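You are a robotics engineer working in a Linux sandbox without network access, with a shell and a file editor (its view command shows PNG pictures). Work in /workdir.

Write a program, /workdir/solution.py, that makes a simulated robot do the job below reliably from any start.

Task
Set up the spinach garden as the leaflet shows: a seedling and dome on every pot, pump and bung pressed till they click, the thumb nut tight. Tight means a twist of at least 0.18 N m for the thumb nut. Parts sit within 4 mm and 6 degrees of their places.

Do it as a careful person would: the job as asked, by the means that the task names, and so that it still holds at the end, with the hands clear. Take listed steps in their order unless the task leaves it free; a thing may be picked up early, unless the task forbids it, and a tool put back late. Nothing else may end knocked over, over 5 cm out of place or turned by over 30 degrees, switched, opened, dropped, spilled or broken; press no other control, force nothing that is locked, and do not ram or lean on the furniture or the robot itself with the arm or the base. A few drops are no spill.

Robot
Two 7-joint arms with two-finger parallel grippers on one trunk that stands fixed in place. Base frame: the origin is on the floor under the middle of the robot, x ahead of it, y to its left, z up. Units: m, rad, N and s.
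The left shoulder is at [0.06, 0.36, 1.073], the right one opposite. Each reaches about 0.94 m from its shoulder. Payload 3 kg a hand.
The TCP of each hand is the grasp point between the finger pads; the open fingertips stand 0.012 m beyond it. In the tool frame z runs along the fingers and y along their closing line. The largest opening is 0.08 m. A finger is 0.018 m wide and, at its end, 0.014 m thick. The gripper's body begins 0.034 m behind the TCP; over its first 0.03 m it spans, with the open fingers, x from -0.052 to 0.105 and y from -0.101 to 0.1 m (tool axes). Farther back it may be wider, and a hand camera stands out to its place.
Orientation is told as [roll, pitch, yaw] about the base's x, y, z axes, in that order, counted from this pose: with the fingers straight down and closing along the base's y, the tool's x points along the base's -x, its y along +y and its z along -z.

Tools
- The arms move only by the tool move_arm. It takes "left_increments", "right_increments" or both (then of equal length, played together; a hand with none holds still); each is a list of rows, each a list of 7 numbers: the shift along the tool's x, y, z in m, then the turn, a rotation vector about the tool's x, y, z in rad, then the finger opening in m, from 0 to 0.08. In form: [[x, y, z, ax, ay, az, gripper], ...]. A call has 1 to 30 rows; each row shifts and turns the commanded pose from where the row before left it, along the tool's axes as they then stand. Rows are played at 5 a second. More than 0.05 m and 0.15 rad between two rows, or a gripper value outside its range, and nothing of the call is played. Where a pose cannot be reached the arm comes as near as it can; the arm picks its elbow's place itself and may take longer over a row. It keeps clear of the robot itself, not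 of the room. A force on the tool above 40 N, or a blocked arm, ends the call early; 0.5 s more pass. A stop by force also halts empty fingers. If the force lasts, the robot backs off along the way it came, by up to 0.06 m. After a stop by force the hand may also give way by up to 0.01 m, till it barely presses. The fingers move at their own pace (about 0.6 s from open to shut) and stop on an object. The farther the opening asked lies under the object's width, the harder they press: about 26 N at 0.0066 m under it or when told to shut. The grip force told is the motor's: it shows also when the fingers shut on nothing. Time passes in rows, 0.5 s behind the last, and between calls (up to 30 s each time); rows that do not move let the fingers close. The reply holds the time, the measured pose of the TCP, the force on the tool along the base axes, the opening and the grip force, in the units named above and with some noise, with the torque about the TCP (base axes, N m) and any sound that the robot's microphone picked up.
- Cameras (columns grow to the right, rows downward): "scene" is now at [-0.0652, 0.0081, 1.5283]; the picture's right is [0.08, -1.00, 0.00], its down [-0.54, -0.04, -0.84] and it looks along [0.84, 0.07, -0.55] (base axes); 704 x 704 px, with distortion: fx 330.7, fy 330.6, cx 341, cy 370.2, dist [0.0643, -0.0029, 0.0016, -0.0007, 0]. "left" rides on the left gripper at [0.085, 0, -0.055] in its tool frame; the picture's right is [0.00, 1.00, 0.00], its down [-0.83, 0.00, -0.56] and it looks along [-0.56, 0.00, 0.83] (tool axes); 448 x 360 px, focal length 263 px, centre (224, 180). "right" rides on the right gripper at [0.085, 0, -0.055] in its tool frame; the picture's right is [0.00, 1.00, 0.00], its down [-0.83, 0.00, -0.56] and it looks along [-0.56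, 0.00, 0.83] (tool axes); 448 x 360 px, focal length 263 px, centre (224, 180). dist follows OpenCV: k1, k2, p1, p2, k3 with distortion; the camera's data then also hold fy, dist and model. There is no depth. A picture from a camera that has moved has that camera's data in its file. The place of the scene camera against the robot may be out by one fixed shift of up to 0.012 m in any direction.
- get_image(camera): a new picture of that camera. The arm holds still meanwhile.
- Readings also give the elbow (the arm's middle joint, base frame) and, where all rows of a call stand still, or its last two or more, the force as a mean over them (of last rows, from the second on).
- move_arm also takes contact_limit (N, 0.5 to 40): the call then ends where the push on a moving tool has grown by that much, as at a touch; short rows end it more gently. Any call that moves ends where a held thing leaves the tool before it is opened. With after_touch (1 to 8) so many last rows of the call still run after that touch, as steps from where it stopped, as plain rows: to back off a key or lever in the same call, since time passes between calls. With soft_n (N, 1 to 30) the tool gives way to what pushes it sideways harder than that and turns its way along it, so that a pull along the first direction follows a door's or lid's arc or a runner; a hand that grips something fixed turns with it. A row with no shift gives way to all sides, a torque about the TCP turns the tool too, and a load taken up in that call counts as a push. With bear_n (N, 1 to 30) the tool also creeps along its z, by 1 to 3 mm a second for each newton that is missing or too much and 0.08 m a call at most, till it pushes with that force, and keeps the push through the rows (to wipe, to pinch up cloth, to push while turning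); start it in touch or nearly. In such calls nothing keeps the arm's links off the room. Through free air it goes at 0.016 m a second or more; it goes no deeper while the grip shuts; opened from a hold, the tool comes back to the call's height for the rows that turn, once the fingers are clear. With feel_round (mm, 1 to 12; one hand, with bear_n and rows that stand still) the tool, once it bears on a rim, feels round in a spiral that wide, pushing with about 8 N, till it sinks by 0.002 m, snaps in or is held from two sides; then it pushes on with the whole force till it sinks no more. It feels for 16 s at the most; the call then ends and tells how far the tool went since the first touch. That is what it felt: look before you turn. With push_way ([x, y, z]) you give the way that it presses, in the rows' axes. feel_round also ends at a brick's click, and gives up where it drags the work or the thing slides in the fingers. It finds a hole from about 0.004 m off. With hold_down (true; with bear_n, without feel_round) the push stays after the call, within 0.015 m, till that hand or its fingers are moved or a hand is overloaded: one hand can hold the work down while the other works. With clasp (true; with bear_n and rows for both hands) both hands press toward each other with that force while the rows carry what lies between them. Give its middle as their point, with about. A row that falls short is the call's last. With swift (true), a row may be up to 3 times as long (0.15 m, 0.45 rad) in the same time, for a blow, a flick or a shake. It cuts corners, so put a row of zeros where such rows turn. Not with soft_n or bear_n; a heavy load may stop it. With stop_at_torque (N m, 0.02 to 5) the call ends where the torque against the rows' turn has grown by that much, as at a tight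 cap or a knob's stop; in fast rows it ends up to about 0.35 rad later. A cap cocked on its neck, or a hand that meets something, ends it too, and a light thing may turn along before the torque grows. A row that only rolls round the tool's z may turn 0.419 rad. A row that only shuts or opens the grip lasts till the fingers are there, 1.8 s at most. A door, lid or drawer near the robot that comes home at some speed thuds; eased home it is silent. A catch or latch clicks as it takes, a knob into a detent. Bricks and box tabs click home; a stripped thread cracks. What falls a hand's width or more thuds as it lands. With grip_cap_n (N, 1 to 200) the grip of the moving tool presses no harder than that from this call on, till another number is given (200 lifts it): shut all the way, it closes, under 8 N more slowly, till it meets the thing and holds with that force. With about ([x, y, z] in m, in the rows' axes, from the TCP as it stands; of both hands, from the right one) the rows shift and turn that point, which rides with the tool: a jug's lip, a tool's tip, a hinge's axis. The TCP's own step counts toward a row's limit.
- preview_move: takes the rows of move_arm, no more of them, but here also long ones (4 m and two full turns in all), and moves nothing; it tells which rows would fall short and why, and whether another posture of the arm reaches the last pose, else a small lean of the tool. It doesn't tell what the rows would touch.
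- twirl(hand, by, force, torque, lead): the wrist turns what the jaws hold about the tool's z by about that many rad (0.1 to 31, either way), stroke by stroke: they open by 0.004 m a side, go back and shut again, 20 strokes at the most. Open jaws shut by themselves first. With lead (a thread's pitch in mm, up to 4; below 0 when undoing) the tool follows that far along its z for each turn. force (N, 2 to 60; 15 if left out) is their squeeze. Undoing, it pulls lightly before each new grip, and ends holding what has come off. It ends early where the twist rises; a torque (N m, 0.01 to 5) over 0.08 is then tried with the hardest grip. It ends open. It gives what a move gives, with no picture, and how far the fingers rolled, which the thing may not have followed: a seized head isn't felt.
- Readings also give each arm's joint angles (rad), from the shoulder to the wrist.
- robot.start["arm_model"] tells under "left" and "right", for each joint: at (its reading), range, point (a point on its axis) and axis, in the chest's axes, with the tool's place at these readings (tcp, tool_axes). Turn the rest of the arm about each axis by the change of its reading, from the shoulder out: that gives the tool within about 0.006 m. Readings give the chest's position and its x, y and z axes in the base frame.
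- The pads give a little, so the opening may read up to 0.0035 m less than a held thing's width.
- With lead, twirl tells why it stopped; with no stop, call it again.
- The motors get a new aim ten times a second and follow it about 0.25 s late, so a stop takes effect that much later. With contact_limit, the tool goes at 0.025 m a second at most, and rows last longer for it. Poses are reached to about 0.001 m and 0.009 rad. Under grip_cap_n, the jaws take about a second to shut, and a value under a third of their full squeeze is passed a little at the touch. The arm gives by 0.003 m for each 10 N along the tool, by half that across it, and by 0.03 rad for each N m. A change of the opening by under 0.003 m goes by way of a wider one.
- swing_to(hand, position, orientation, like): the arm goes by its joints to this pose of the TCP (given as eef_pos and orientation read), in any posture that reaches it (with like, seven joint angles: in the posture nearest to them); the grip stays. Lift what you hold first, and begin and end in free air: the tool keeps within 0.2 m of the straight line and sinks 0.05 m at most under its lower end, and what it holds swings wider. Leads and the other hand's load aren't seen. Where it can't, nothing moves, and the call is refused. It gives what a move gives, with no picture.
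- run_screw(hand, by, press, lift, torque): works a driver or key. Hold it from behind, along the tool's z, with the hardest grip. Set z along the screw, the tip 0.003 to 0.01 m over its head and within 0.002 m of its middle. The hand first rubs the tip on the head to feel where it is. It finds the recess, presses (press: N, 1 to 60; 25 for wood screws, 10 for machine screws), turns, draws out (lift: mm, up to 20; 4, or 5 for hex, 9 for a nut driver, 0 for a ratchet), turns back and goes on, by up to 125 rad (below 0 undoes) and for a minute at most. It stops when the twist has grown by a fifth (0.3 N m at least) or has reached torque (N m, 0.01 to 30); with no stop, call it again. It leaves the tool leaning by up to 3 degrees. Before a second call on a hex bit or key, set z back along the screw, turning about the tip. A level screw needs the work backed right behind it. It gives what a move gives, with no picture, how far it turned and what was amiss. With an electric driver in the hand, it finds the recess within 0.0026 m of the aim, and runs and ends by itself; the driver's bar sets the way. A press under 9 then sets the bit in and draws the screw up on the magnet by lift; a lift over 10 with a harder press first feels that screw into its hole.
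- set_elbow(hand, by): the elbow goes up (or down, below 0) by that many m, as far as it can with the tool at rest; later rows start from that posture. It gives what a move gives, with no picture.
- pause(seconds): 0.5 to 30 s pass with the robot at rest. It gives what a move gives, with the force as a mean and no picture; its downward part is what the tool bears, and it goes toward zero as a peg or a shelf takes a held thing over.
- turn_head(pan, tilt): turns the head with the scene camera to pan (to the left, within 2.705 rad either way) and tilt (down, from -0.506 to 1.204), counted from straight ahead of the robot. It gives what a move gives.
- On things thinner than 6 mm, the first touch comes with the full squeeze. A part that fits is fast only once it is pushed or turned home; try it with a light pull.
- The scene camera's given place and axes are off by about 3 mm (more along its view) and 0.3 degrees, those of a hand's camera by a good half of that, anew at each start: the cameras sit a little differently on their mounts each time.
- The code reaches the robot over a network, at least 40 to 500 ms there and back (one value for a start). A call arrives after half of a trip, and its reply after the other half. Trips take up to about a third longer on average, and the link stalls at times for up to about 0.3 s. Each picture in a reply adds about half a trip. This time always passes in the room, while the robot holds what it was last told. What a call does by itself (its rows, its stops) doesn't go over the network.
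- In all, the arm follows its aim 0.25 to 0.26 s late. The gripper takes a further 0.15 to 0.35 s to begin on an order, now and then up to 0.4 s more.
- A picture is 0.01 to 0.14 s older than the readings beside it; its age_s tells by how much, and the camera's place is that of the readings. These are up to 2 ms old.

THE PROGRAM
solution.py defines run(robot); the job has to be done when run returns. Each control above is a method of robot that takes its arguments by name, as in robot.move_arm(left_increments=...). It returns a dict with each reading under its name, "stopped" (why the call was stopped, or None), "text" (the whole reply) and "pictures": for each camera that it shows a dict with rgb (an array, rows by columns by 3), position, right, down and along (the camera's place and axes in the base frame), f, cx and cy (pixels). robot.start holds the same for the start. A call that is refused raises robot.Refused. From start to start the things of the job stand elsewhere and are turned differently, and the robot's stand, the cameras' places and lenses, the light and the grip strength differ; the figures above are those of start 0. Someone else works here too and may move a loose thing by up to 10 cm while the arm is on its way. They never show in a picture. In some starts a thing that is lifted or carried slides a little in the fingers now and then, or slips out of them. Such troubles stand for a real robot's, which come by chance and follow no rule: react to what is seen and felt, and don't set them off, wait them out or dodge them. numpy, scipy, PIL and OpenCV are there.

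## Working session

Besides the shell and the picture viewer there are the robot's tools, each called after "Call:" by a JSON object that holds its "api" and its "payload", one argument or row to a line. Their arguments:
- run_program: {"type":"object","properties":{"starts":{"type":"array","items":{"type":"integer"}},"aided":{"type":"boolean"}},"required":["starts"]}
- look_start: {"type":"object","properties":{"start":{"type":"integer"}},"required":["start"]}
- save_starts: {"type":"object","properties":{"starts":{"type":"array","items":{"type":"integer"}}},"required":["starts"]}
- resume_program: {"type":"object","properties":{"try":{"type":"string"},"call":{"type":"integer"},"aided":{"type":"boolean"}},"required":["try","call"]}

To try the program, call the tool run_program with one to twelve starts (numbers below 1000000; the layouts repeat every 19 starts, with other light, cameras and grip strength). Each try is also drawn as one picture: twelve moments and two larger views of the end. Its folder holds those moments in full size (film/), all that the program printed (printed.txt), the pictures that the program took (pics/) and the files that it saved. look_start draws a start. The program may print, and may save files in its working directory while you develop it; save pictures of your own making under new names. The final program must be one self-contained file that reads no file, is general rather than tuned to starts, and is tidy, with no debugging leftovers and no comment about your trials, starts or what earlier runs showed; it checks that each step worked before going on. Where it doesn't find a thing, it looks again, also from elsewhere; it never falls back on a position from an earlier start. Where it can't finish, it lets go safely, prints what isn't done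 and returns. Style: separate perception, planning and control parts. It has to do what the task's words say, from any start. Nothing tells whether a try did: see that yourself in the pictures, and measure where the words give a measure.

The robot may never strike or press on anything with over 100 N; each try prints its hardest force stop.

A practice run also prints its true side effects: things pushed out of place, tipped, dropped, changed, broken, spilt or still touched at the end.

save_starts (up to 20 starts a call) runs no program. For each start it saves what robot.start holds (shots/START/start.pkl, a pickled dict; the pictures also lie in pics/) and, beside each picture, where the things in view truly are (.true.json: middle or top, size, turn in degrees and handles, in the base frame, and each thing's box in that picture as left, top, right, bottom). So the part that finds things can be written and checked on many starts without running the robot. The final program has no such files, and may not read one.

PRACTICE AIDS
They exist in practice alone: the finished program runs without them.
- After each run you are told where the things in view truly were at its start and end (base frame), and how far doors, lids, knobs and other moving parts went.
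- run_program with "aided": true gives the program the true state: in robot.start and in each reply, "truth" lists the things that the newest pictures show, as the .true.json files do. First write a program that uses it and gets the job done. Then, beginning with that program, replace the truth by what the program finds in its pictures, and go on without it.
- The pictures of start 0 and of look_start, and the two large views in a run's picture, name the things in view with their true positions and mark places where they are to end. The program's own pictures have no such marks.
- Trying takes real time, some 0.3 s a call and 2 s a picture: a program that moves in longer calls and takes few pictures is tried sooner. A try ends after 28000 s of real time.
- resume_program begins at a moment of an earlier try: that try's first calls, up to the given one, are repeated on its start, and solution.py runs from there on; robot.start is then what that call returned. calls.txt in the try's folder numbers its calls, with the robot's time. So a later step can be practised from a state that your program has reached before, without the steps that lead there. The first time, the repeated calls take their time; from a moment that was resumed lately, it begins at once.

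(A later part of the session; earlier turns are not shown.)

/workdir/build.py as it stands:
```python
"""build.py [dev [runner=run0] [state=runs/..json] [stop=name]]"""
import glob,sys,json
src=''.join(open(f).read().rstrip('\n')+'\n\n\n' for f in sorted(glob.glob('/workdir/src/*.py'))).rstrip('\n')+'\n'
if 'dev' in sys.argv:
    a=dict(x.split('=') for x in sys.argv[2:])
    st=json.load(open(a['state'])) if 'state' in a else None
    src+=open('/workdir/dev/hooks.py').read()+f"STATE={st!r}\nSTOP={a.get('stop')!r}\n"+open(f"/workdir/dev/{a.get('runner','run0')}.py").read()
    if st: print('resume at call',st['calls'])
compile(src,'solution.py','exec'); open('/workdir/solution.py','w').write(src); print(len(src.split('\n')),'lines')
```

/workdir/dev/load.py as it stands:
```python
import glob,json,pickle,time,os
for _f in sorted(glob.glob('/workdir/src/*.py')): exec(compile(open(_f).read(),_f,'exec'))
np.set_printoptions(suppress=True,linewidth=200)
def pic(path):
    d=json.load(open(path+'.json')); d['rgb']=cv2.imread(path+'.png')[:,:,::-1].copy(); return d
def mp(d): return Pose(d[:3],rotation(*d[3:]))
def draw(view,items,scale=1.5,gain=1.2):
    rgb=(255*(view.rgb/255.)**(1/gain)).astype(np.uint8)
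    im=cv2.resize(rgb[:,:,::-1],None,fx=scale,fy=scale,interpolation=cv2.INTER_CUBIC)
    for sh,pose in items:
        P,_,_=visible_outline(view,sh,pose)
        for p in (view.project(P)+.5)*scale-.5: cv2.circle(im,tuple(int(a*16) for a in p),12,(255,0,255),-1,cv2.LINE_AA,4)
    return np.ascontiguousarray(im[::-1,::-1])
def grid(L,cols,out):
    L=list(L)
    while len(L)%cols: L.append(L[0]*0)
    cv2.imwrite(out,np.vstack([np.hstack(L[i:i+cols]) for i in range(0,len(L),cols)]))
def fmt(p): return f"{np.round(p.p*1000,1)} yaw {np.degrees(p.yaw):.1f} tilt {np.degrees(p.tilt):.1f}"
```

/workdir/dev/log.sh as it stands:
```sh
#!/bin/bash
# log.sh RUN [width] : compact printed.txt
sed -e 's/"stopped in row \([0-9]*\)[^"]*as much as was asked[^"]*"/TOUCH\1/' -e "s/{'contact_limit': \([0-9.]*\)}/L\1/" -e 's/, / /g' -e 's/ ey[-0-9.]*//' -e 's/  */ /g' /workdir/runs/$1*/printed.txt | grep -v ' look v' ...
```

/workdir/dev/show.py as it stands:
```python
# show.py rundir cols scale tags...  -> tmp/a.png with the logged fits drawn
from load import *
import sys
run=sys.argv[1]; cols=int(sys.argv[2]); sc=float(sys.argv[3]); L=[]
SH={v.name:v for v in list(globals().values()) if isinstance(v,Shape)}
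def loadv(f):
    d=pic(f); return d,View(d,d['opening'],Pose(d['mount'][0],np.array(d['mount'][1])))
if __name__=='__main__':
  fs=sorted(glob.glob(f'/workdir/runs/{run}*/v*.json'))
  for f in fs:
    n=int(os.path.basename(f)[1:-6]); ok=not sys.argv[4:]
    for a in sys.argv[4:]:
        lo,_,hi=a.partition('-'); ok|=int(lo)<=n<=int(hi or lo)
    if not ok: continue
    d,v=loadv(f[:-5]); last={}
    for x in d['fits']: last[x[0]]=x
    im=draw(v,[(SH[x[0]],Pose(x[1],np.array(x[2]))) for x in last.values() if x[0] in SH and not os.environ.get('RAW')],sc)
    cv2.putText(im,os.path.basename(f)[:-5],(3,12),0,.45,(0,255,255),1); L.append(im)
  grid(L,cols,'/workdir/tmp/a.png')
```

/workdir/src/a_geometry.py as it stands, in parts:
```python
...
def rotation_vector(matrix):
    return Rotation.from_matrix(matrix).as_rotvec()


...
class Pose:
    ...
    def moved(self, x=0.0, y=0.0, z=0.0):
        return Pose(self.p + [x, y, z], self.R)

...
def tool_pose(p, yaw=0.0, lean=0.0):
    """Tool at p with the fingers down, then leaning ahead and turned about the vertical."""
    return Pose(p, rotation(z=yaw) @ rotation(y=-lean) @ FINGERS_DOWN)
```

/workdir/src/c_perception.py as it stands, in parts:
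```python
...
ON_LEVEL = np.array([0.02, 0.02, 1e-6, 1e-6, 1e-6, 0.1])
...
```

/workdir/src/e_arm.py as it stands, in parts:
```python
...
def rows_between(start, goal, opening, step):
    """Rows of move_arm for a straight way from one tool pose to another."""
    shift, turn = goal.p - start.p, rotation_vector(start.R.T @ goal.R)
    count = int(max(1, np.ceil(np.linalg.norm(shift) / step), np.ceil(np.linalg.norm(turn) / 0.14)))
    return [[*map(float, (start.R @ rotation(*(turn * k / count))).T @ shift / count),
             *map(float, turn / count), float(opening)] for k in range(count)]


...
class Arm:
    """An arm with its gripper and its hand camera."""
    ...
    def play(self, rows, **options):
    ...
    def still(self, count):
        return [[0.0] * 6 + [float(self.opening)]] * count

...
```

```bash
cd /workdir && dev/log.sh 020_start1 140 | sed -n '/== dome 3/,$p' | sed -n '12,30p'; dev/log.sh 020_start2 140 | sed -n '/== bung/,/== pot 1/p' | grep '#'; dev/log.sh 020_start1 140 | sed -n '/== level/,/== bung/p' | grep '#' | tail -19; cd dev; python3 show.py 020_start1 3 1.2 245-258 306; cp ../tmp/a.png ../tmp/b.png;  python3 show.py 020_start2 3 1.2 94-101; python3 -c "
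import cv2,numpy as np
a=cv2.imread('../tmp/a.png');b=cv2.imread('../tmp/b.png');cv2.imwrite('../tmp/a.png',np.vstack([b,a]))"
```

```text
 fit tank with its deck: [642.1 7.3 740. ] y0.6 t0.0 d[-0.1 -0. -0. ] m1.00 v0.34
 #253 t484.8 r 4 p[661.4 -21.1 880.0] o[-0.002 0.006 1.578] F[0.17 0.22 -0.14] M[-0.03 0.02 -0.02] w40.1/34.5 
 #254 t488.0 r 22 L3.0 p[662.9 -20.2 867.3] o[-0.002 0.006 1.578] F[-0.3 -0.3 0.0] M[-0.01 -0.01 0.03] w40.1/34.6 [TOUCH12]
gap dome 3 9.8 [0.6 0.2]
 #255 t489.9 r 20 L5 p[662.5 -20.1 866.3] o[-0.002 0.006 1.579] F[0.3 0.8 0.1] M[0.0 0.0 0.02] w40.1/34.2 [TOUCH5]
pressed dome 3 8.8
 #256 t491.1 r 2 p[662.5 -20.9 883.5] o[0.005 0.004 1.58] F[-1.0 0.3 0.2] M[0.03 0.01 -0.05] w40.1/34.6 
 held 0.1s dome: [661.4 -15.7 841. ] y0.6 t1.1 d[ 0. 0. -0.] m0.72 v0.81
 slide dome 3 [[-0.0 -0.0 0.0] [-0.1 0.0 0.0]] [0. 0.1 0. ]
 #258 t493.1 r 3 p[661.2 -21.9 880.6] o[-0.003 0.004 1.579] F[-0.04 -0.36 -0.25] M[0.04 0.0 0.01] w40.1/35.4 
 #259 t496.4 r 23 L3.0 p[661.0 -21.5 867.6] o[-0.003 0.004 1.579] F[-1.1 0.4 0.5] M[0.03 0.03 0.02] w40.1/34.6 [TOUCH13]
gap dome 3 10.1 [-1.3 -1.1]
 #260 t498.1 r 21 L5 p[660.6 -21.0 867.6] o[-0.003 0.004 1.579] F[-0.4 -0.1 0.9] M[0.01 0.0 0.0] w40.1/34.0 [TOUCH4]
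pressed dome 3 10.1
 #261 t499.3 r 2 p[660.7 -21.3 882.5] o[-0.003 0.004 1.579] F[-0.1 0.2 0.4] M[0.01 -0.01 0.0] w40.1/34.2 
 held 0.1s dome: [660.5 -16.1 839.9] y0.7 t0.7 d[-0. 0. -0.1] m0.71 v0.81
 slide dome 3 [[-0.0 0.0 0.1] [-0.3 -0.1 0.1]] [-0.1 0.4 -0. ]
 #263 t501.3 r 3 p[663.6 -21.9 881.0] o[-0.003 0.004 1.579] F[-0.01 -0.24 -0.02] M[0.03 -0.02 -0.02] w40.1/34.8 
 #264 t504.7 r 23 L3.0 p[663.6 -22.1 867.9] o[-0.003 0.004 1.578] F[0.4 0.2 0.3] M[0.01 0.02 0.0] w40.1/34.5 [TOUCH13]
 #60 t135.0 r 17 p[815.7 -254.4 823.3] o[0.0 0.0 -0.77] F[0.37 0.19 -0.81] M[-0.03 0.0 0.0] w47.8/0.1 
 #62 t137.8 r 5 p[815.8 -255.5 784.1] o[0.0 0.0 -0.77] F[0.21 -0.04 -0.24] M[-0.02 -0.01 -0.01] w47.8/0.1 
 #63 t139.4 r 3 p[815.7 -254.3 784.1] o[0.0 0.0 -0.77] F[-0.12 -0.09 -0.37] M[0.03 -0.01 -0.01] w47.8/0.1 
 #64 t141.2 r 4 L3.0 p[816.1 -253.7 769.6] o[0.0 0.0 -0.77] F[-1.1 -1.1 -0.1] M[0.05 0.0 -0.02] w47.8/0.0 
 #65 t143.3 r 1 p[816.0 -253.7 769.6] o[0.0 0.0 -0.77] F[0.04 -0.04 -0.09] M[0.03 -0.01 -0.01] w32.6/30.0 
 #67 t146.0 r 5 p[815.9 -254.4 808.7] o[0.0 0.0 -0.77] F[-0.3 0.3 -0.8] M[0.0 -0.01 0.0] w32.6/29.7 
 #68 t149.9 r 14 p[610.3 -79.5 857.7] o[0.005 0.0 -0.383] F[-0.03 -0.24 0.12] M[-0.02 0.02 0.03] w32.6/29.9 
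 #70 t152.9 r 3 p[608.7 -83.8 840.3] o[-0.003 -0.003 -0.365] F[0.08 0.46 -0.47] M[0.01 0.03 -0.04] w32.6/29.9 
 #71 t155.7 r 19 L3.0 p[607.2 -86.8 835.8] o[-0.003 -0.003 -0.365] F[0.0 0.5 -0.3] M[-0.03 -0.03 0.0] w32.6/29.8 [TOUCH9]
 #72 t159.8 r 18 L15 p[608.2 -85.1 828.7] o[-0.002 -0.003 -0.363] F[0.0 1.9 -0.6] M[0.03 -0.01 -0.08] w32.6/29.6 ['heard: snap' TOUCH16]
 #73 t161.4 r 1 p[608.4 -86.6 828.8] o[-0.002 -0.003 -0.363] F[-0.04 1.18 0.06] M[0.01 0.03 0.0] w47.7/0.1 
 #74 t162.9 r 2 p[608.8 -85.7 866.5] o[-0.004 0.003 -0.363] F[-0.1 0.0 -0.4] M[0.0 -0.01 -0.01] w47.7/0.0 
 #47 t98.6 r 1 p[800.9 -167.7 810.8] o[-0.002 -0.148 0.114] F[-0.12 0.08 0.08] M[-0.01 0.01 -0.01] w17.9/35.3 
 #49 t100.8 r 5 p[800.8 -168.3 851.3] o[-0.002 -0.148 0.114] F[-0.5 -0.5 -0.6] M[0.04 0.01 0.03] w17.9/34.9 
 #50 t104.9 r 16 p[602.3 84.6 904.4] o[0.003 -0.15 0.014] F[0.11 0.42 0.16] M[-0.02 0.03 0.02] w17.9/34.8 
 #52 t107.4 r 4 p[603.2 81.4 882.2] o[0.004 -0.15 0.005] F[0.16 0.19 -0.33] M[0.01 0.0 -0.01] w17.9/35.2 
 #53 t108.8 r 3 p[603.2 81.4 882.1] o[0.004 -0.15 0.005] F[0.22 -0.01 0.04] M[0.0 0.01 0.01] w17.9/35.6 
 #54 t110.3 r 3 p[603.1 81.4 882.1] o[0.004 -0.15 0.005] F[-0.08 -0.13 0.23] M[0.02 0.0 0.01] w17.9/35.1 
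 #55 t111.7 r 3 p[603.2 81.4 882.1] o[0.004 -0.15 0.005] F[0.27 0.16 -0.19] M[-0.02 0.02 -0.01] w17.9/35.5 
 #56 t114.5 r 30 L3.0 p[604.3 80.6 875.9] o[0.002 -0.15 0.005] F[-0.8 -0.5 -1.0] M[0.0 0.03 0.04] w17.9/35.4 [TOUCH10]
 #57 t115.5 r 1 p[604.4 80.9 883.5] o[0.002 -0.15 0.005] F[0.4 0.5 -0.4] M[-0.01 0.01 -0.04] w17.9/34.5 
 #59 t117.6 r 3 p[605.0 82.6 879.5] o[-0.004 -0.127 0.012] F[0.08 -0.17 -0.31] M[0.01 0.03 0.01] w17.9/34.8 
 #60 t119.8 r 30 L3.0 p[603.8 83.2 876.0] o[-0.004 -0.127 0.012] F[0.6 -1.4 0.4] M[-0.08 0.0 0.01] w17.9/34.7 [TOUCH7]
 #61 t120.8 r 1 p[602.5 83.1 882.6] o[-0.004 -0.127 0.012] F[0.6 -0.1 -0.2] M[-0.01 0.0 -0.02] w17.9/34.7 
 #63 t122.9 r 3 p[604.0 82.6 881.1] o[-0.003 -0.15 0.012] F[-0.21 -0.01 -0.19] M[-0.01 -0.02 0.03] w17.9/35.8 
 #64 t124.3 r 3 p[604.1 81.6 881.3] o[-0.003 -0.15 0.012] F[-0.05 -0.07 -0.03] M[0.01 0.02 0.03] w17.9/35.1 
 #65 t125.7 r 3 p[604.1 81.6 881.3] o[-0.003 -0.15 0.012] F[-0.03 -0.01 0.15] M[0.01 -0.03 0.03] w17.9/35.1 
 #66 t127.1 r 3 p[603.8 82.5 881.2] o[-0.003 -0.15 0.012] F[0.19 0.35 0.2] M[-0.02 0.01 0.02] w17.9/34.4 
 #67 t133.8 r 30 L3.0 p[604.3 82.8 827.4] o[-0.003 -0.15 0.012] F[-0.5 0.5 -0.1] M[-0.02 0.05 -0.04] w17.9/35.3 [TOUCH30]
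 #68 t135.2 r 1 p[604.3 82.8 827.5] o[-0.003 -0.15 0.012] F[-0.09 -0.11 0.16] M[0.02 0.02 0.01] w32.9/0.1 
 #69 t136.6 r 3 p[603.2 80.1 871.2] o[-0.001 -0.15 0.012] F[-0.5 -0.1 -0.2] M[-0.02 -0.01 0.0] w32.9/0.0 
```

View /workdir/tmp/a.png

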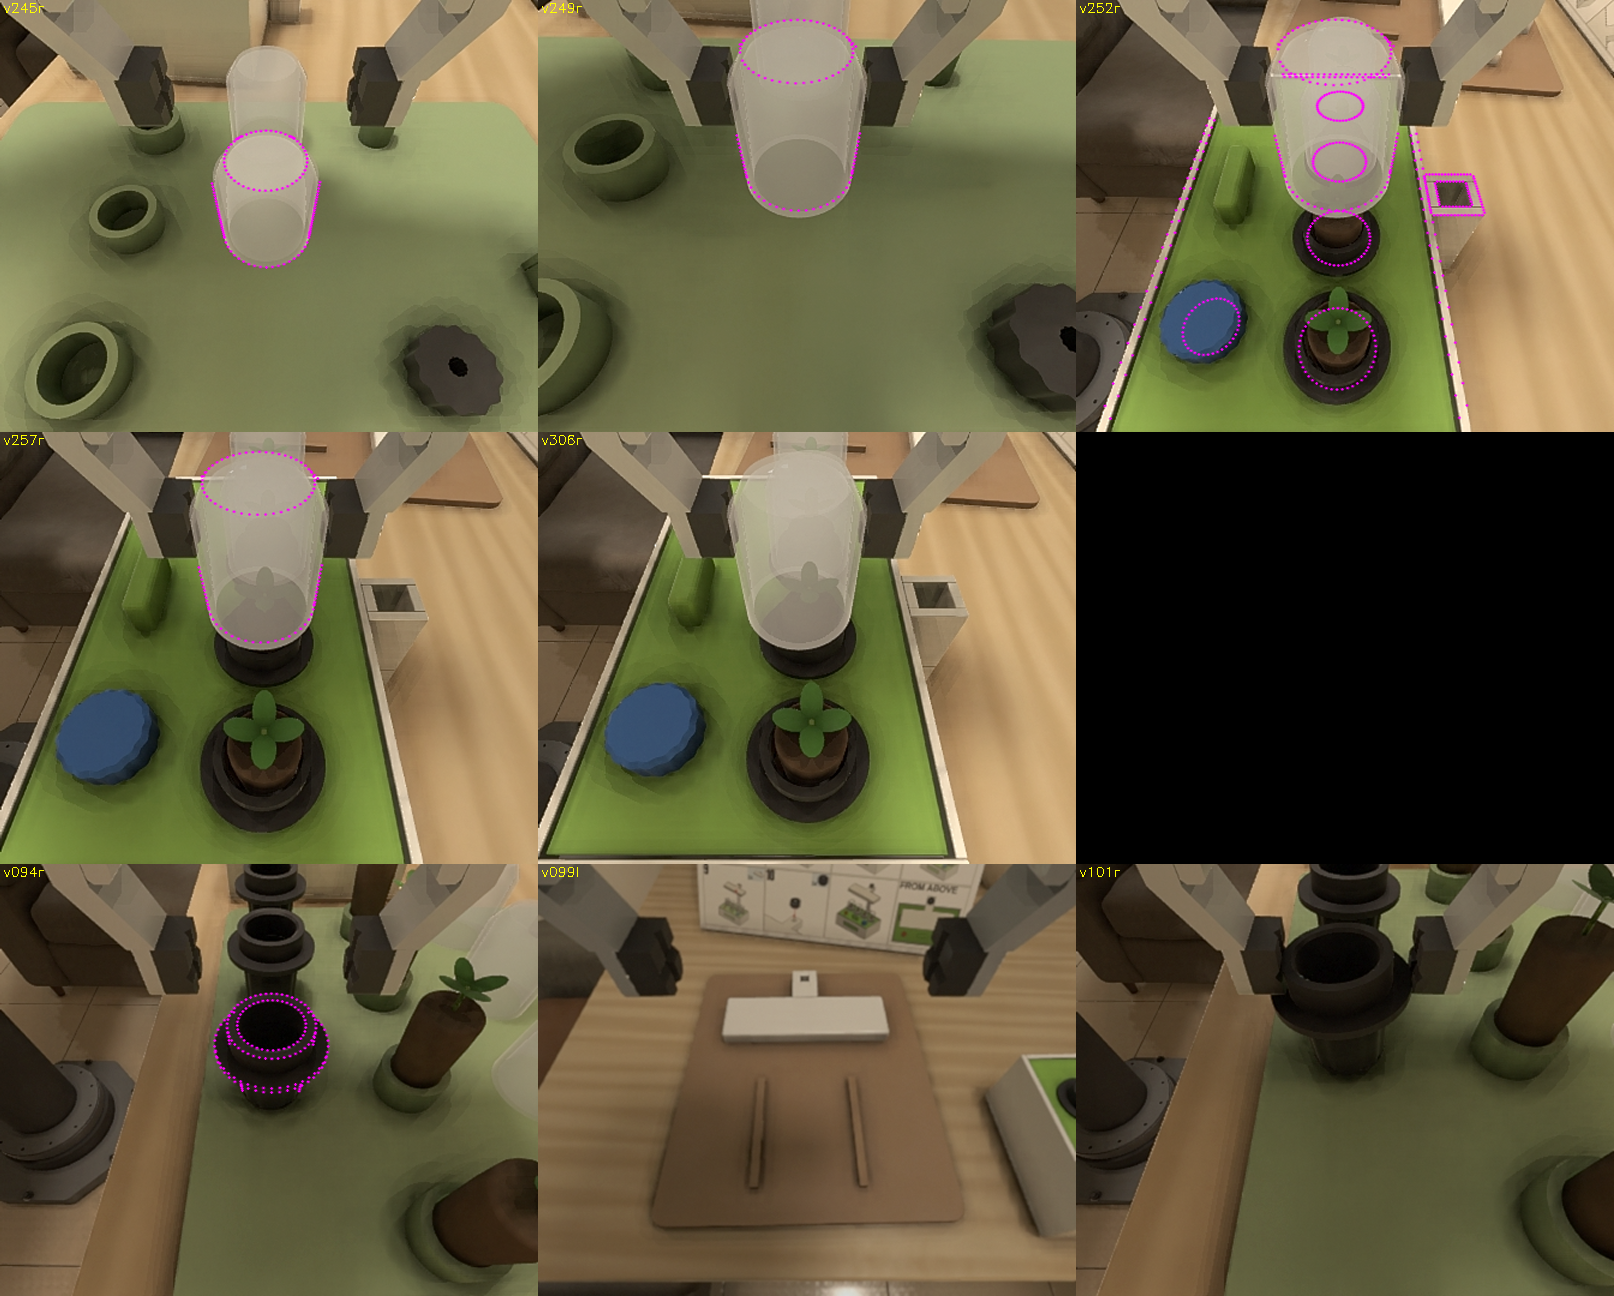

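```bash
cd /workdir
cat > dev/run7.py <<'E'
def run(robot):
    import io,contextlib
    a=Arm(robot,'right'); cmd=a.pose
    def go(g,st=.04,rest=0,**o):
        nonlocal cmd
        a.play((rows_between(cmd,g,.08,st) if g is not cmd else [])+a.still(rest),**o); cmd=g
        return ' '.join(f'{x:4.1f}' for x in (a.pose.p-g.p)*1000)+' /'+' '.join(f'{x:2.0f}' for x in rotation_vector(a.pose.R@g.R.T)*1000)
    A=tool_pose((.80,-.25,1.0),-.78); B=tool_pose((.61,-.08,.93),-.38); C=tool_pose((.66,.09,.93),1.57); D=tool_pose((.68,-.33,.93),1.57)
    for o in ({},{'contact_limit':3}):
        print(o)
        for k in range(2):
            for n,g in zip('ABDC',(A,B,D,C)):
                print(n,go(g,rest=2),'|',go(cmd,rest=3),'|',go(g.moved(z=-.02),.02,rest=2),'|',go(g.moved(z=-.024),.001,**o),'|',go(g.moved(z=-.03),.001,**o))
        for k in range(5): print(' cyc',go(C.moved(z=-.02),.01),'|',go(C.moved(z=-.024),.001,**o),'|',go(C.moved(z=-.03),.001,**o))
E
python3 build.py dev runner=run7
```

```text
1250 lines
```

Call:
{"api": "run_program", "payload": {
  "starts": [2],
  "aided": true
}}

```text
start 2: the program ran to its end; ended at 234 s after 110 calls; force stops 1, the hardest at 55 N; side effects: gd basket1 on the floor; gd basket2 on the floor; gd basket3 on the floor; gd seedling2 is still touched; picture: runs/021_start2/film.png
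truly, at the start (base frame, m): garden tank middle [0.815, -0.005, 0.778], turned -87.0 degrees; planting deck middle [0.666, 0.312, 0.77], turned -89.0 degrees; net pot middle [0.612, -0.189, 0.77], turned -89.0 degrees; spinach seedling middle [0.679, -0.188, 0.781], turned -89.0 degrees; seedling dome middle [0.747, -0.187, 0.773], turned -89.0 degrees; net pot middle [0.613, -0.257, 0.77], turned -89.0 degrees; spinach seedling middle [0.68, -0.256, 0.781], turned -89.0 degrees; seedling dome middle [0.748, -0.255, 0.773], turned -89.0 degrees; net pot middle [0.614, -0.325, 0.77], turned -89.0 degrees; spinach seedling middle [0.681, -0.324, 0.781], turned -89.0 degrees; seedling dome middle [0.749, -0.323, 0.773], turned -89.0 degrees; net pot middle [0.615, -0.393, 0.77], turned -89.0 degrees; spinach seedling middle [0.682, -0.392, 0.781], turned -89.0 degrees; seedling dome middle [0.75, -0.391, 0.773], turned -89.0 degrees; level stick middle [0.815, -0.186, 0.781], turned -89.0 degrees; lamp post middle [0.884, -0.287, 0.85], turned -89.0 degrees
truly, at the end (base frame, m): garden tank middle [0.773, 0.101, 0.778], turned -90.0 degrees; planting deck middle [0.666, 0.359, 0.77], turned -87.0 degrees; net pot middle [0.554, 0.024, 0.763], turned -28.0 degrees; spinach seedling middle [0.6, -0.028, 0.781], turned -110.0 degrees; seedling dome middle [0.666, -0.046, 0.773], turned -110.0 degrees; spinach seedling middle [0.577, -0.093, 0.781], turned -106.0 degrees; seedling dome middle [0.646, -0.103, 0.773], turned -113.0 degrees; net pot middle [0.381, -0.02, 0.02], turned 114.0 degrees; spinach seedling middle [0.551, -0.154, 0.783], turned -119.0 degrees; seedling dome middle [0.638, -0.16, 0.773], turned -98.0 degrees; spinach seedling middle [0.582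, -0.212, 0.76], turned 156.0 degrees; seedling dome middle [0.635, -0.232, 0.773], turned -104.0 degrees; level stick middle [0.729, -0.076, 0.781], turned -111.0 degrees; lamp post middle [0.756, -0.194, 0.85], turned -110.0 degrees; grow light hood middle [0.844, 0.366, 0.757], turned -88.0 degrees; filler bung middle [0.71, -0.139, 0.758], turned -85.0 degrees
9 -267.5 -30.2 /27 -77 22 | 157.5 -267.8 -29.8 /29 -79 21 | 158.6 -269.6 -29.2 /32 -84 15
 cyc 155.5 -265.8 -34.0 /24 -65 28 | 156.9 -267.1 -32.0 /25 -72 23 | 158.0 -268.8 -30.0 /32 -82 15
 cyc 155.9 -266.5 -35.7 /24 -66 26 | 156.7 -266.9 -33.2 /25 -70 24 | 158.3 -268.9 -30.7 /31 -80 17
 cyc 155.4 -266.1 -35.6 /22 -61 28 | 156.6 -266.9 -33.7 /25 -68 24 | 158.2 -268.7 -31.6 /30 -78 17
 cyc 155.8 -265.4 -36.3 /22 -63 28 | 156.3 -266.8 -34.7 /25 -68 24 | 158.5 -268.5 -32.3 /32 -80 17
 cyc 156.0 -265.6 -37.3 /22 -63 28 | 155.9 -266.7 -34.9 /24 -66 24 | 157.9 -268.1 -32.3 /30 -79 17
{'contact_limit': 3}
A 75.9 -58.3 -95.8 /-31 -52 1444 | 76.1 -57.9 -95.3 /-34 -54 1446 | 76.7 -58.3 -94.9 /-31 -52 1446 | 76.5 -58.4 -95.6 /-34 -51 1446 | 77.0 -57.6 -95.4 /-34 -51 1446
B 77.9 -394.0 -106.7 /-27 -49 1441 | 78.0 -394.0 -106.5 /-27 -49 1441 | 79.6 -393.4 -105.0 /-27 -49 1441 | 80.1 -394.4 -107.5 /-27 -49 1441 | 81.3 -394.3 -109.4 /-27 -49 1441
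D 191.1 -117.6 -108.1 /-15 -52 896 | 191.5 -117.3 -107.2 /-17 -54 896 | 191.1 -117.1 -106.2 /-18 -59 895 | 190.8 -117.2 -105.0 /-19 -57 895 | 190.1 -117.3 -106.8 /-20 -59 896
C -130.5 -292.0 -124.2 /-20 -63 885 | -130.9 -292.0 -123.9 /-20 -63 885 | -125.4 -290.9 -119.1 /-15 -77 878 | -124.9 -290.8 -119.2 /-15 -77 878 | -124.2 -291.0 -119.5 /-15 -79 876
A 77.2 -54.8 -104.0 /-21 -60 895 | 77.3 -54.8 -103.9 /-21 -60 895 | 77.3 -54.8 -83.9 /-21 -60 895 | 76.8 -53.4 -85.3 /-21 -60 895 | 76.1 -52.7 -85.4 /-21 -60 895
B 15.6 -264.6 -98.6 /-20 -57 895 | 15.9 -264.7 -98.6 /-20 -57 895 | 18.5 -263.6 -100.0 /-21 -57 895 | 19.5 -263.6 -100.3 /-21 -57 895 | 20.1 -264.1 -100.0 /-20 -57 895
D 185.8 -116.5 -88.9 /-17 -56 896 | 185.8 -116.4 -88.9 /-17 -56 896 | 187.3 -115.3 -89.0 /-17 -56 896 | 187.6 -116.3 -87.8 /-17 -56 896 | 188.4 -115.6 -88.7 /-17 -56 896
C -133.6 -288.2 -105.5 /-21 -58 885 | -133.6 -287.8 -105.2 /-20 -59 885 | -130.6 -288.1 -97.2 /-4 -84 888 | -130.1 -288.1 -92.9 / 2 -88 883 | -129.8 -288.1 -87.2 / 2 -88 882
 cyc -131.4 -288.7 -87.8 /-1 -84 888 | -130.6 -288.2 -87.4 /-0 -86 888 | -130.3 -288.2 -86.2 /-1 -84 888
 cyc -129.9 -288.5 -85.7 /-1 -84 888 | -129.5 -288.6 -86.3 /-0 -86 888 | -129.8 -288.0 -86.8 / 0 -86 887
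 cyc -131.0 -288.3 -87.2 /-2 -85 888 | -130.7 -288.2 -86.3 /-2 -85 888 | -130.3 -287.6 -85.7 / 0 -85 887
 cyc -131.3 -287.3 -85.2 /-2 -85 889 | -131.4 -288.6 -84.8 /-2 -85 889 | -130.4 -288.3 -85.1 /-2 -85 889
 cyc -129.8 -289.2 -84.7 /-2 -85 889 | -130.4 -288.8 -82.3 /-1 -88 883 | -130.4 -288.0 -76.3 /-1 -88 883
```

```bash
cd /workdir && cat runs/021*/printed.txt
```

```text
{}
A -2.9 -0.9  1.2 /-2 -2 -3 | -3.0 -1.0  1.2 /-2 -2 -3 | -2.2 -1.2  0.3 /-2 -2 -3 | -1.0 -0.1  0.0 /-2 -2 -3 |  0.2  0.0  0.5 /-2 -2 -3
B  2.2 -0.1  2.9 / 0  0 -5 |  2.2 -0.2  2.9 / 0  0  3 |  1.6 -0.2  0.8 /-2  1  1 |  0.3 -0.2 -0.1 / 0  0  1 |  0.3  0.7 -0.1 /-2  1  1
D  0.7 -0.1  2.0 / 4  2 -6 |  0.6 -0.1  2.0 / 4  2 -6 |  1.0 -0.1  1.0 / 4  2 -6 |  0.0  0.7  0.6 / 4  2 -6 | -0.7 -0.7 -0.8 / 4 -0 -6
C 18.6 -418.2 -29.9 /-7 -2  8 | 18.7 -419.0 -29.9 /-8 -2  8 | 19.0 -418.4 -22.7 /-7 -2  6 | 19.0 -418.5 -22.9 /-9 -3  6 | 19.1 -419.2 -23.1 /-9 -3  6
A -65.2 -203.6 -80.0 /-5  0 1457 | -65.2 -203.7 -79.9 /-5  0 1457 | -66.1 -203.9 -81.0 /-5  0 1457 | -65.2 -203.8 -79.5 /-5  2 1457 | -64.5 -203.8 -81.0 /-5  2 1457
B 117.6 -378.2 -43.3 /-4  5 1080 | 117.6 -378.0 -43.3 /-4  5 1080 | 118.7 -378.4 -36.6 /-4  5 1080 | 119.0 -376.9 -36.3 /-4  5 1080 | 118.7 -377.7 -36.7 /-4  5 1080
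D 177.1 -155.3 -52.7 /-7 -2 125 | 177.1 -155.1 -52.8 /-7 -0 123 | 176.7 -155.8 -52.8 /-7 -0 123 | 177.4 -155.3 -52.7 /-7 -0 125 | 177.5 -154.4 -52.7 /-7 -2 125
C 151.8 -261.5 -37.7 /15 -52 41 | 152.5 -263.5 -38.4 /11 -47 42 | 156.9 -267.5 -30.2 /27 -77 22 | 157.5 -267.8 -29.8 /29 -79 21 | 158.6 -269.6 -29.2 /32 -84 15
 cyc 155.5 -265.8 -34.0 /24 -65 28 | 156.9 -267.1 -32.0 /25 -72 23 | 158.0 -268.8 -30.0 /32 -82 15
 cyc 155.9 -266.5 -35.7 /24 -66 26 | 156.7 -266.9 -33.2 /25 -70 24 | 158.3 -268.9 -30.7 /31 -80 17
 cyc 155.4 -266.1 -35.6 /22 -61 28 | 156.6 -266.9 -33.7 /25 -68 24 | 158.2 -268.7 -31.6 /30 -78 17
 cyc 155.8 -265.4 -36.3 /22 -63 28 | 156.3 -266.8 -34.7 /25 -68 24 | 158.5 -268.5 -32.3 /32 -80 17
 cyc 156.0 -265.6 -37.3 /22 -63 28 | 155.9 -266.7 -34.9 /24 -66 24 | 157.9 -268.1 -32.3 /30 -79 17
{'contact_limit': 3}
A 75.9 -58.3 -95.8 /-31 -52 1444 | 76.1 -57.9 -95.3 /-34 -54 1446 | 76.7 -58.3 -94.9 /-31 -52 1446 | 76.5 -58.4 -95.6 /-34 -51 1446 | 77.0 -57.6 -95.4 /-34 -51 1446
B 77.9 -394.0 -106.7 /-27 -49 1441 | 78.0 -394.0 -106.5 /-27 -49 1441 | 79.6 -393.4 -105.0 /-27 -49 1441 | 80.1 -394.4 -107.5 /-27 -49 1441 | 81.3 -394.3 -109.4 /-27 -49 1441
D 191.1 -117.6 -108.1 /-15 -52 896 | 191.5 -117.3 -107.2 /-17 -54 896 | 191.1 -117.1 -106.2 /-18 -59 895 | 190.8 -117.2 -105.0 /-19 -57 895 | 190.1 -117.3 -106.8 /-20 -59 896
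C -130.5 -292.0 -124.2 /-20 -63 885 | -130.9 -292.0 -123.9 /-20 -63 885 | -125.4 -290.9 -119.1 /-15 -77 878 | -124.9 -290.8 -119.2 /-15 -77 878 | -124.2 -291.0 -119.5 /-15 -79 876
A 77.2 -54.8 -104.0 /-21 -60 895 | 77.3 -54.8 -103.9 /-21 -60 895 | 77.3 -54.8 -83.9 /-21 -60 895 | 76.8 -53.4 -85.3 /-21 -60 895 | 76.1 -52.7 -85.4 /-21 -60 895
B 15.6 -264.6 -98.6 /-20 -57 895 | 15.9 -264.7 -98.6 /-20 -57 895 | 18.5 -263.6 -100.0 /-21 -57 895 | 19.5 -263.6 -100.3 /-21 -57 895 | 20.1 -264.1 -100.0 /-20 -57 895
D 185.8 -116.5 -88.9 /-17 -56 896 | 185.8 -116.4 -88.9 /-17 -56 896 | 187.3 -115.3 -89.0 /-17 -56 896 | 187.6 -116.3 -87.8 /-17 -56 896 | 188.4 -115.6 -88.7 /-17 -56 896
C -133.6 -288.2 -105.5 /-21 -58 885 | -133.6 -287.8 -105.2 /-20 -59 885 | -130.6 -288.1 -97.2 /-4 -84 888 | -130.1 -288.1 -92.9 / 2 -88 883 | -129.8 -288.1 -87.2 / 2 -88 882
 cyc -131.4 -288.7 -87.8 /-1 -84 888 | -130.6 -288.2 -87.4 /-0 -86 888 | -130.3 -288.2 -86.2 /-1 -84 888
 cyc -129.9 -288.5 -85.7 /-1 -84 888 | -129.5 -288.6 -86.3 /-0 -86 888 | -129.8 -288.0 -86.8 / 0 -86 887
 cyc -131.0 -288.3 -87.2 /-2 -85 888 | -130.7 -288.2 -86.3 /-2 -85 888 | -130.3 -287.6 -85.7 / 0 -85 887
 cyc -131.3 -287.3 -85.2 /-2 -85 889 | -131.4 -288.6 -84.8 /-2 -85 889 | -130.4 -288.3 -85.1 /-2 -85 889
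 cyc -129.8 -289.2 -84.7 /-2 -85 889 | -130.4 -288.8 -82.3 /-1 -88 883 | -130.4 -288.0 -76.3 /-1 -88 883
```

```bash
cd /workdir; wc -l src/*.py; cat src/a_geometry.py src/b_shapes.py
```

```text
   90 src/a_geometry.py
  176 src/b_shapes.py
  294 src/c_perception.py
  201 src/d_planning.py
  103 src/e_arm.py
  281 src/f_job.py
 1145 total
"""Sets up the spinach garden in the order of its leaflet.

The file has five parts: geometry, the shapes of the kit, perception (fitting
those shapes to the hand cameras' pictures), planning (grips, reach and ways)
and control (arm motions, and the job that strings them together).
Units are m, rad and N; sizes of shapes are written in mm.
"""
import re

import cv2
import numpy as np
from scipy.spatial.transform import Rotation

MM = 0.001
QUARTER = np.pi / 2


class Trouble(Exception):
    """A step did not work out."""


# =============================================================================
# Geometry
# =============================================================================

def rotation(x=0.0, y=0.0, z=0.0):
    """Matrix of a rotation vector."""
    return Rotation.from_rotvec([x, y, z]).as_matrix()


def rotation_vector(matrix):
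    return Rotation.from_matrix(matrix).as_rotvec()


def wrap(angle, period=2 * np.pi):
    return (angle + period / 2) % period - period / 2


class Pose:
    """A place p and axes R; `@` chains poses or maps points."""

    def __init__(self, p=(0, 0, 0), R=None):
        self.p = np.array(p, float)
        self.R = np.eye(3) if R is None else R

    def __matmul__(self, other):
        if isinstance(other, Pose):
            return Pose(self.R @ other.p + self.p, self.R @ other.R)
        return np.asarray(other, float) @ self.R.T + self.p

    def inverse(self):
        return Pose(-self.R.T @ self.p, self.R.T)

    def moved(self, x=0.0, y=0.0, z=0.0):
        return Pose(self.p + [x, y, z], self.R)

    def at_height(self, z):
        return Pose([self.p[0], self.p[1], z], self.R)

    def nudged(self, step, frame):
        """Shifted by step[:3] and turned by step[3:] in the frame's axes, about its origin."""
        turn = rotation(*(frame.R @ step[3:]))
        return Pose(frame.p + turn @ (self.p - frame.p) + frame.R @ step[:3], turn @ self.R)

    @property
    def yaw(self):
        return float(np.arctan2(self.R[1, 0] - self.R[0, 1], self.R[0, 0] + self.R[1, 1]))

    @property
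    def tilt(self):
        return float(np.arccos(np.clip(self.R[2, 2], -1, 1)))


def upright(x=0.0, y=0.0, z=0.0, yaw=0.0):
    return Pose([x, y, z], rotation(z=yaw))


def apart(a, b):
    """Level distance between two poses."""
    return float(np.hypot(*(a.p - b.p)[:2]))


FINGERS_DOWN = np.diag([-1.0, 1.0, -1.0])


def tool_pose(p, yaw=0.0, lean=0.0):
    """Tool at p with the fingers down, then leaning ahead and turned about the vertical."""
    return Pose(p, rotation(z=yaw) @ rotation(y=-lean) @ FINGERS_DOWN)


# =============================================================================
# Shapes of the kit
# Each has its origin in the middle of its underside, x to its back, z up.
# =============================================================================

def line_samples(a, b, spacing=2 * MM, most=30):
    """Points along a straight edge, and its direction at each."""
    a, b = np.asarray(a, float), np.asarray(b, float)
    length = np.linalg.norm(b - a)
    count = int(np.clip(length / spacing, 3, most))
    share = (np.arange(count) + 0.8) / (count + 0.6)
    return a + share[:, None] * (b - a), np.tile((b - a) / length, (count, 1))


class Block:
    """A box, or a box-shaped hole. `edges` names the crisp ones: top, bottom, sides."""

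    def __init__(self, x, y, depth, width, low, high, edges="", hole=False):
        self.middle = np.array([x, y, (low + high) / 2]) * MM
        self.half = np.array([depth, width, high - low]) * MM / 2
        self.edges, self.hole = edges, hole

    def contains(self, points, margin):
        return (np.abs(points - self.middle) < self.half - margin).all(-1)

    def samples(self, edges, eye):
        corners = [(1, 1), (1, -1), (-1, -1), (-1, 1), (1, 1)]
        ends = []
        for a, b in zip(corners, corners[1:]):
            ends += [((*a, 1), (*b, 1))] * ("t" in edges)
            ends += [((*a, -1), (*b, -1))] * ("b" in edges)
            ends += [((*a, -1), (*a, 1))] * ("s" in edges)
        return [line_samples(self.middle + self.half * a, self.middle + self.half * b) for a, b in ends]


class Round:
    """An upright cylinder or cone, or such a hole."""

    def __init__(self, x, y, r_low, r_high, low, high, edges="", hole=False):
        self.axis = np.array([x, y]) * MM
        self.radii = np.array([r_low, r_high]) * MM
        self.heights = np.array([low, high]) * MM
        self.edges, self.hole = edges, hole

    def radius(self, z):
        (r0, r1), (z0, z1) = self.radii, self.heights
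        return r0 + (z - z0) * (r1 - r0) / (z1 - z0)

    def contains(self, points, margin):
        z = points[..., 2]
        off = np.hypot(points[..., 0] - self.axis[0], points[..., 1] - self.axis[1])
        return (z > self.heights[0] + margin) & (z < self.heights[1] - margin) & (off < self.radius(z) - margin)

    def samples(self, edges, eye):
        found = []
        for name, r, z in zip("bt", self.radii, self.heights):
            if name in edges:
                a = np.linspace(0, 2 * np.pi, int(np.clip(np.pi * r / MM, 16, 48)), endpoint=False)
                points = np.c_[self.axis + r * np.c_[np.cos(a), np.sin(a)], np.full(len(a), z)]
                found.append((points, np.c_[-np.sin(a), np.cos(a), 0 * a]))
        if "s" in edges:
            dx, dy = eye[:2] - self.axis
            spread = np.arccos(np.clip(self.radius(eye[2]) / max(np.hypot(dx, dy), MM), -1, 1))
            for a in np.arctan2(dy, dx) + np.array([spread, -spread]):
                out = np.array([np.cos(a), np.sin(a)])
                found.append(line_samples(*[(*(self.axis + r * out), z) for r, z in zip(self.radii, self.heights)]))
        return found


class Shape:
    """Solids and holes, laid on each other in order."""

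    SIGHT_STEPS = np.r_[np.arange(0.8, 12, 0.8), np.arange(12, 130, 2.5)] * MM

    def __init__(self, name, pieces, colour=None, spots=(), is_round=False):
        self.name, self.pieces, self.is_round = name, pieces, is_round
        self.colour, self.spots = colour, np.array(spots, float).reshape(-1, 3) * MM
        self.hull = np.vstack([points for piece in pieces if not piece.hole
                               for points, _ in piece.samples("tbs", np.array([1.0, 0, 0]))])
        self.middle = (self.hull.min(0) + self.hull.max(0)) / 2
        self.radius = float(np.linalg.norm(self.hull - self.middle, axis=1).max())

    def hides(self, points, eye):
        """Which points this shape covers from the eye (all in the shape's frame)."""
        sight = eye - points
        sight /= np.linalg.norm(sight, axis=1, keepdims=True)
        probes = points[:, None] + sight[:, None] * self.SIGHT_STEPS[:, None]
        solid = np.zeros(probes.shape[:2], bool)
        for piece in self.pieces:
            if piece.hole:
                solid &= ~piece.contains(probes, -0.2 * MM)
            else:
                solid |= piece.contains(probes, 0.2 * MM)
        return solid.any(1)

    def outline(self, eye):
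        """Edge points seen from the eye, and the edges' directions there."""
        found = [edge for piece in self.pieces for edge in piece.samples(piece.edges, eye)]
        points, directions = (np.vstack(column) for column in zip(*found))
        seen = ~self.hides(points, eye)
        return points[seen], directions[seen]


def ring(radius, z, count=8):
    return [(radius * np.cos(a), radius * np.sin(a), z) for a in np.linspace(0, 2 * np.pi, count, endpoint=False)]


POT_HOLES = [(20, y) for y in (84, 28, -28, -84)]
STICK_HOLE, BUNG_HOLE, DECK_HANDLE = (-38, 75), (-38, -75), (-38, 0)
CRADLE, SOCKET, LAMP_HOLE = (-36, 0), (87, 0), (68, 0)
RIM_HEIGHT, LEDGE_HEIGHT, DECK_TOP = 76, 66, 74

TANK_PIECES = [
    Block(0, 0, 144, 242, 0, RIM_HEIGHT, "ts"), Block(0, 0, 136.2, 234.2, LEDGE_HEIGHT, RIM_HEIGHT, "t", hole=True),
    Block(0, 0, 127, 225, 8, LEDGE_HEIGHT, hole=True),
    Block(*SOCKET, 30.2, 30.2, 0, RIM_HEIGHT, "t"), Block(*SOCKET, 18.7, 18.7, 20, RIM_HEIGHT, "t", hole=True)]
TANK = Shape("tank", TANK_PIECES + [
    Block(*CRADLE, 37.4, 47.3, 8, 16, "t"), Block(*CRADLE, 31.7, 41.7, 8, 16, hole=True)],
    "pale", [(x, y, RIM_HEIGHT) for x in (-70, 70) for y in (-90, -30, 30, 90)])


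def deck_pieces(z, edges):
    holes = [(*hole, 17) for hole in POT_HOLES] + [(*STICK_HOLE, 5.5), (*BUNG_HOLE, 12.6)]
    return ([Block(0, 0, 134, 232.2, z, z + 8, edges)]
            + [Round(x, y, r, r, z, z + 8, "t", hole=True) for x, y, r in holes]
            + [Block(*DECK_HANDLE, 11.4, 43, z + 8, z + 27.7)])


DECK_SPOTS = [(x, y) for x in (-58, -12, 55) for y in (-104, -52, 0, 52, 104)]
DECK = Shape("deck", deck_pieces(0, "t"), "green", [(*spot, 8) for spot in DECK_SPOTS])
GARDEN = Shape("tank with its deck", TANK_PIECES + deck_pieces(LEDGE_HEIGHT, ""), "green",
               [(*spot, DECK_TOP) for spot in DECK_SPOTS])
LAMP = Shape("lamp", [
    Block(0, 0, 65.2, 200.3, 2, 16, "t"), Block(58.2, 0, 51.2, 32.1, 0, 18, "ts"),
    Block(*LAMP_HOLE, 12.6, 12.6, 0, 18, "t", hole=True)],
    "pale", [(x, y, 16) for x in (-15, 15) for y in (-70, -25, 25, 70)])
PUMP = Shape("pump", [Block(0, 0, 29.2, 39.2, 0, 29.8, "tbs"), Round(0, 0, 4.9, 4.9, 29.8, 43.5, "ts")],
             "black", [(x, y, 29.6) for x in (-10, 10) for y in (-14, 14)])
BUNG = Shape("bung", [Round(0, 0, 12, 12, 0, 7.8), Round(0, 0, 16.7, 16.7, 7.8, 19.1, "tbs")],
             "blue", ring(9, 19), is_round=True)
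STICK = Shape("level stick", [Round(0, 0, 4.7, 4.7, 0, 25), Round(0, 0, 4.7, 4.7, 25, 50.5, "s"),
                              Round(0, 0, 9.2, 9.2, 50.5, 63, "tbs")], "red", ring(4, 63), is_round=True)
POT = Shape("pot", [Round(0, 0, 14.4, 15.9, 0, 32.2, "s"), Round(0, 0, 23.4, 23.4, 32.2, 35.1, "tb"),
                    Round(0, 0, 17.2, 17.2, 35.1, 45, "ts"), Round(0, 0, 13.3, 13.3, 3, 45, "t", hole=True)],
            "black", ring(15, 45), is_round=True)
SEEDLING = Shape("seedling", [Round(0, 0, 10.9, 11.2, 0, 16), Round(0, 0, 11.2, 12, 16, 51, "ts")],
                 "brown", ring(0, 42, 1) + ring(5, 40, 4), is_round=True)
DOME = Shape("dome", [Round(0, 0, 22.1, 22.1, 0, 44, "bs"), Round(0, 0, 22.1, 16, 44, 50.2, "ts")],
             "pale", ring(9, 50), is_round=True)
POST = Shape("post", [Block(0, 0, 17.5, 17.5, 0, 35), Block(0, 0, 17.5, 17.5, 35, 175.4, "ts"),
                      Block(0, 0, 11.7, 11.7, 175.4, 191.7, "ts"), Round(0, 0, 3, 3, 191.7, 204.5, "s")])
NUT = Shape("thumb nut", [Round(0, 0, 7, 7, 0, 3.5), Round(0, 0, 14.4, 14.4, 3.5, 16, "tbs"),
                          Round(0, 0, 2.8, 2.8, 0, 16, "t", hole=True)], "black", ring(8, 16), is_round=True)

# The kit's tray: where it holds its parts, from the middle of the row of pots.
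TRAY_COLUMNS = (-102, -34, 34, 102)
TRAY_PLACES = {
    POT: [(0, y) for y in TRAY_COLUMNS], SEEDLING: [(67, y) for y in TRAY_COLUMNS],
    DOME: [(135.2, y) for y in TRAY_COLUMNS], PUMP: [(203.2, -102)], NUT: [(203.2, -34)],
    BUNG: [(203.2, 34)], STICK: [(203.2, 102)], POST: [(270.4, 0)]}
TRAY = Shape("tray", [piece for y in TRAY_COLUMNS for piece in (
    Round(0, y, 23.4, 23.4, 32.2, 35.1, "t"), Round(0, y, 17.2, 17.2, 35.1, 45),
    Round(67, y, 15.4, 15.4, 0, 16, "ts"), Round(67, y, 11.2, 12, 16, 51, "s"),
    Round(135.2, y, 22.1, 22.1, 0, 44, "bs"))] + [
    Block(203.2, -102, 29.2, 39.2, 0, 29.6, "t"), Round(203.2, -34, 14.4, 14.4, 3.5, 16, "t"),
    Round(203.2, 34, 16.7, 16.7, 7.8, 19.1, "t"), Round(203.2, 102, 9.2, 9.2, 50.5, 63, "tbs"),
    Block(270.4, 0, 26.7, 26.7, 0, 34.3, "ts")], "black", [(0, y, 40) for y in TRAY_COLUMNS])

HOLDERS = Shape("holders on the tray", [Round(67, y, 15.4, 15.4, 0, 16) for y in TRAY_COLUMNS] + [
    Round(203.2, 102, 10, 10, 0, 25), Block(270.4, 0, 26.7, 26.7, 0, 34.3)])
TRAY_AREA = Block(135.5, 0, 339, 274, -1000, 1000)

# Heights over the table at which the kit is laid out.
TRAY_LEVEL, DECK_LEVEL, LAMP_LEVEL = 8 * MM, 16 * MM, 8 * MM
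```

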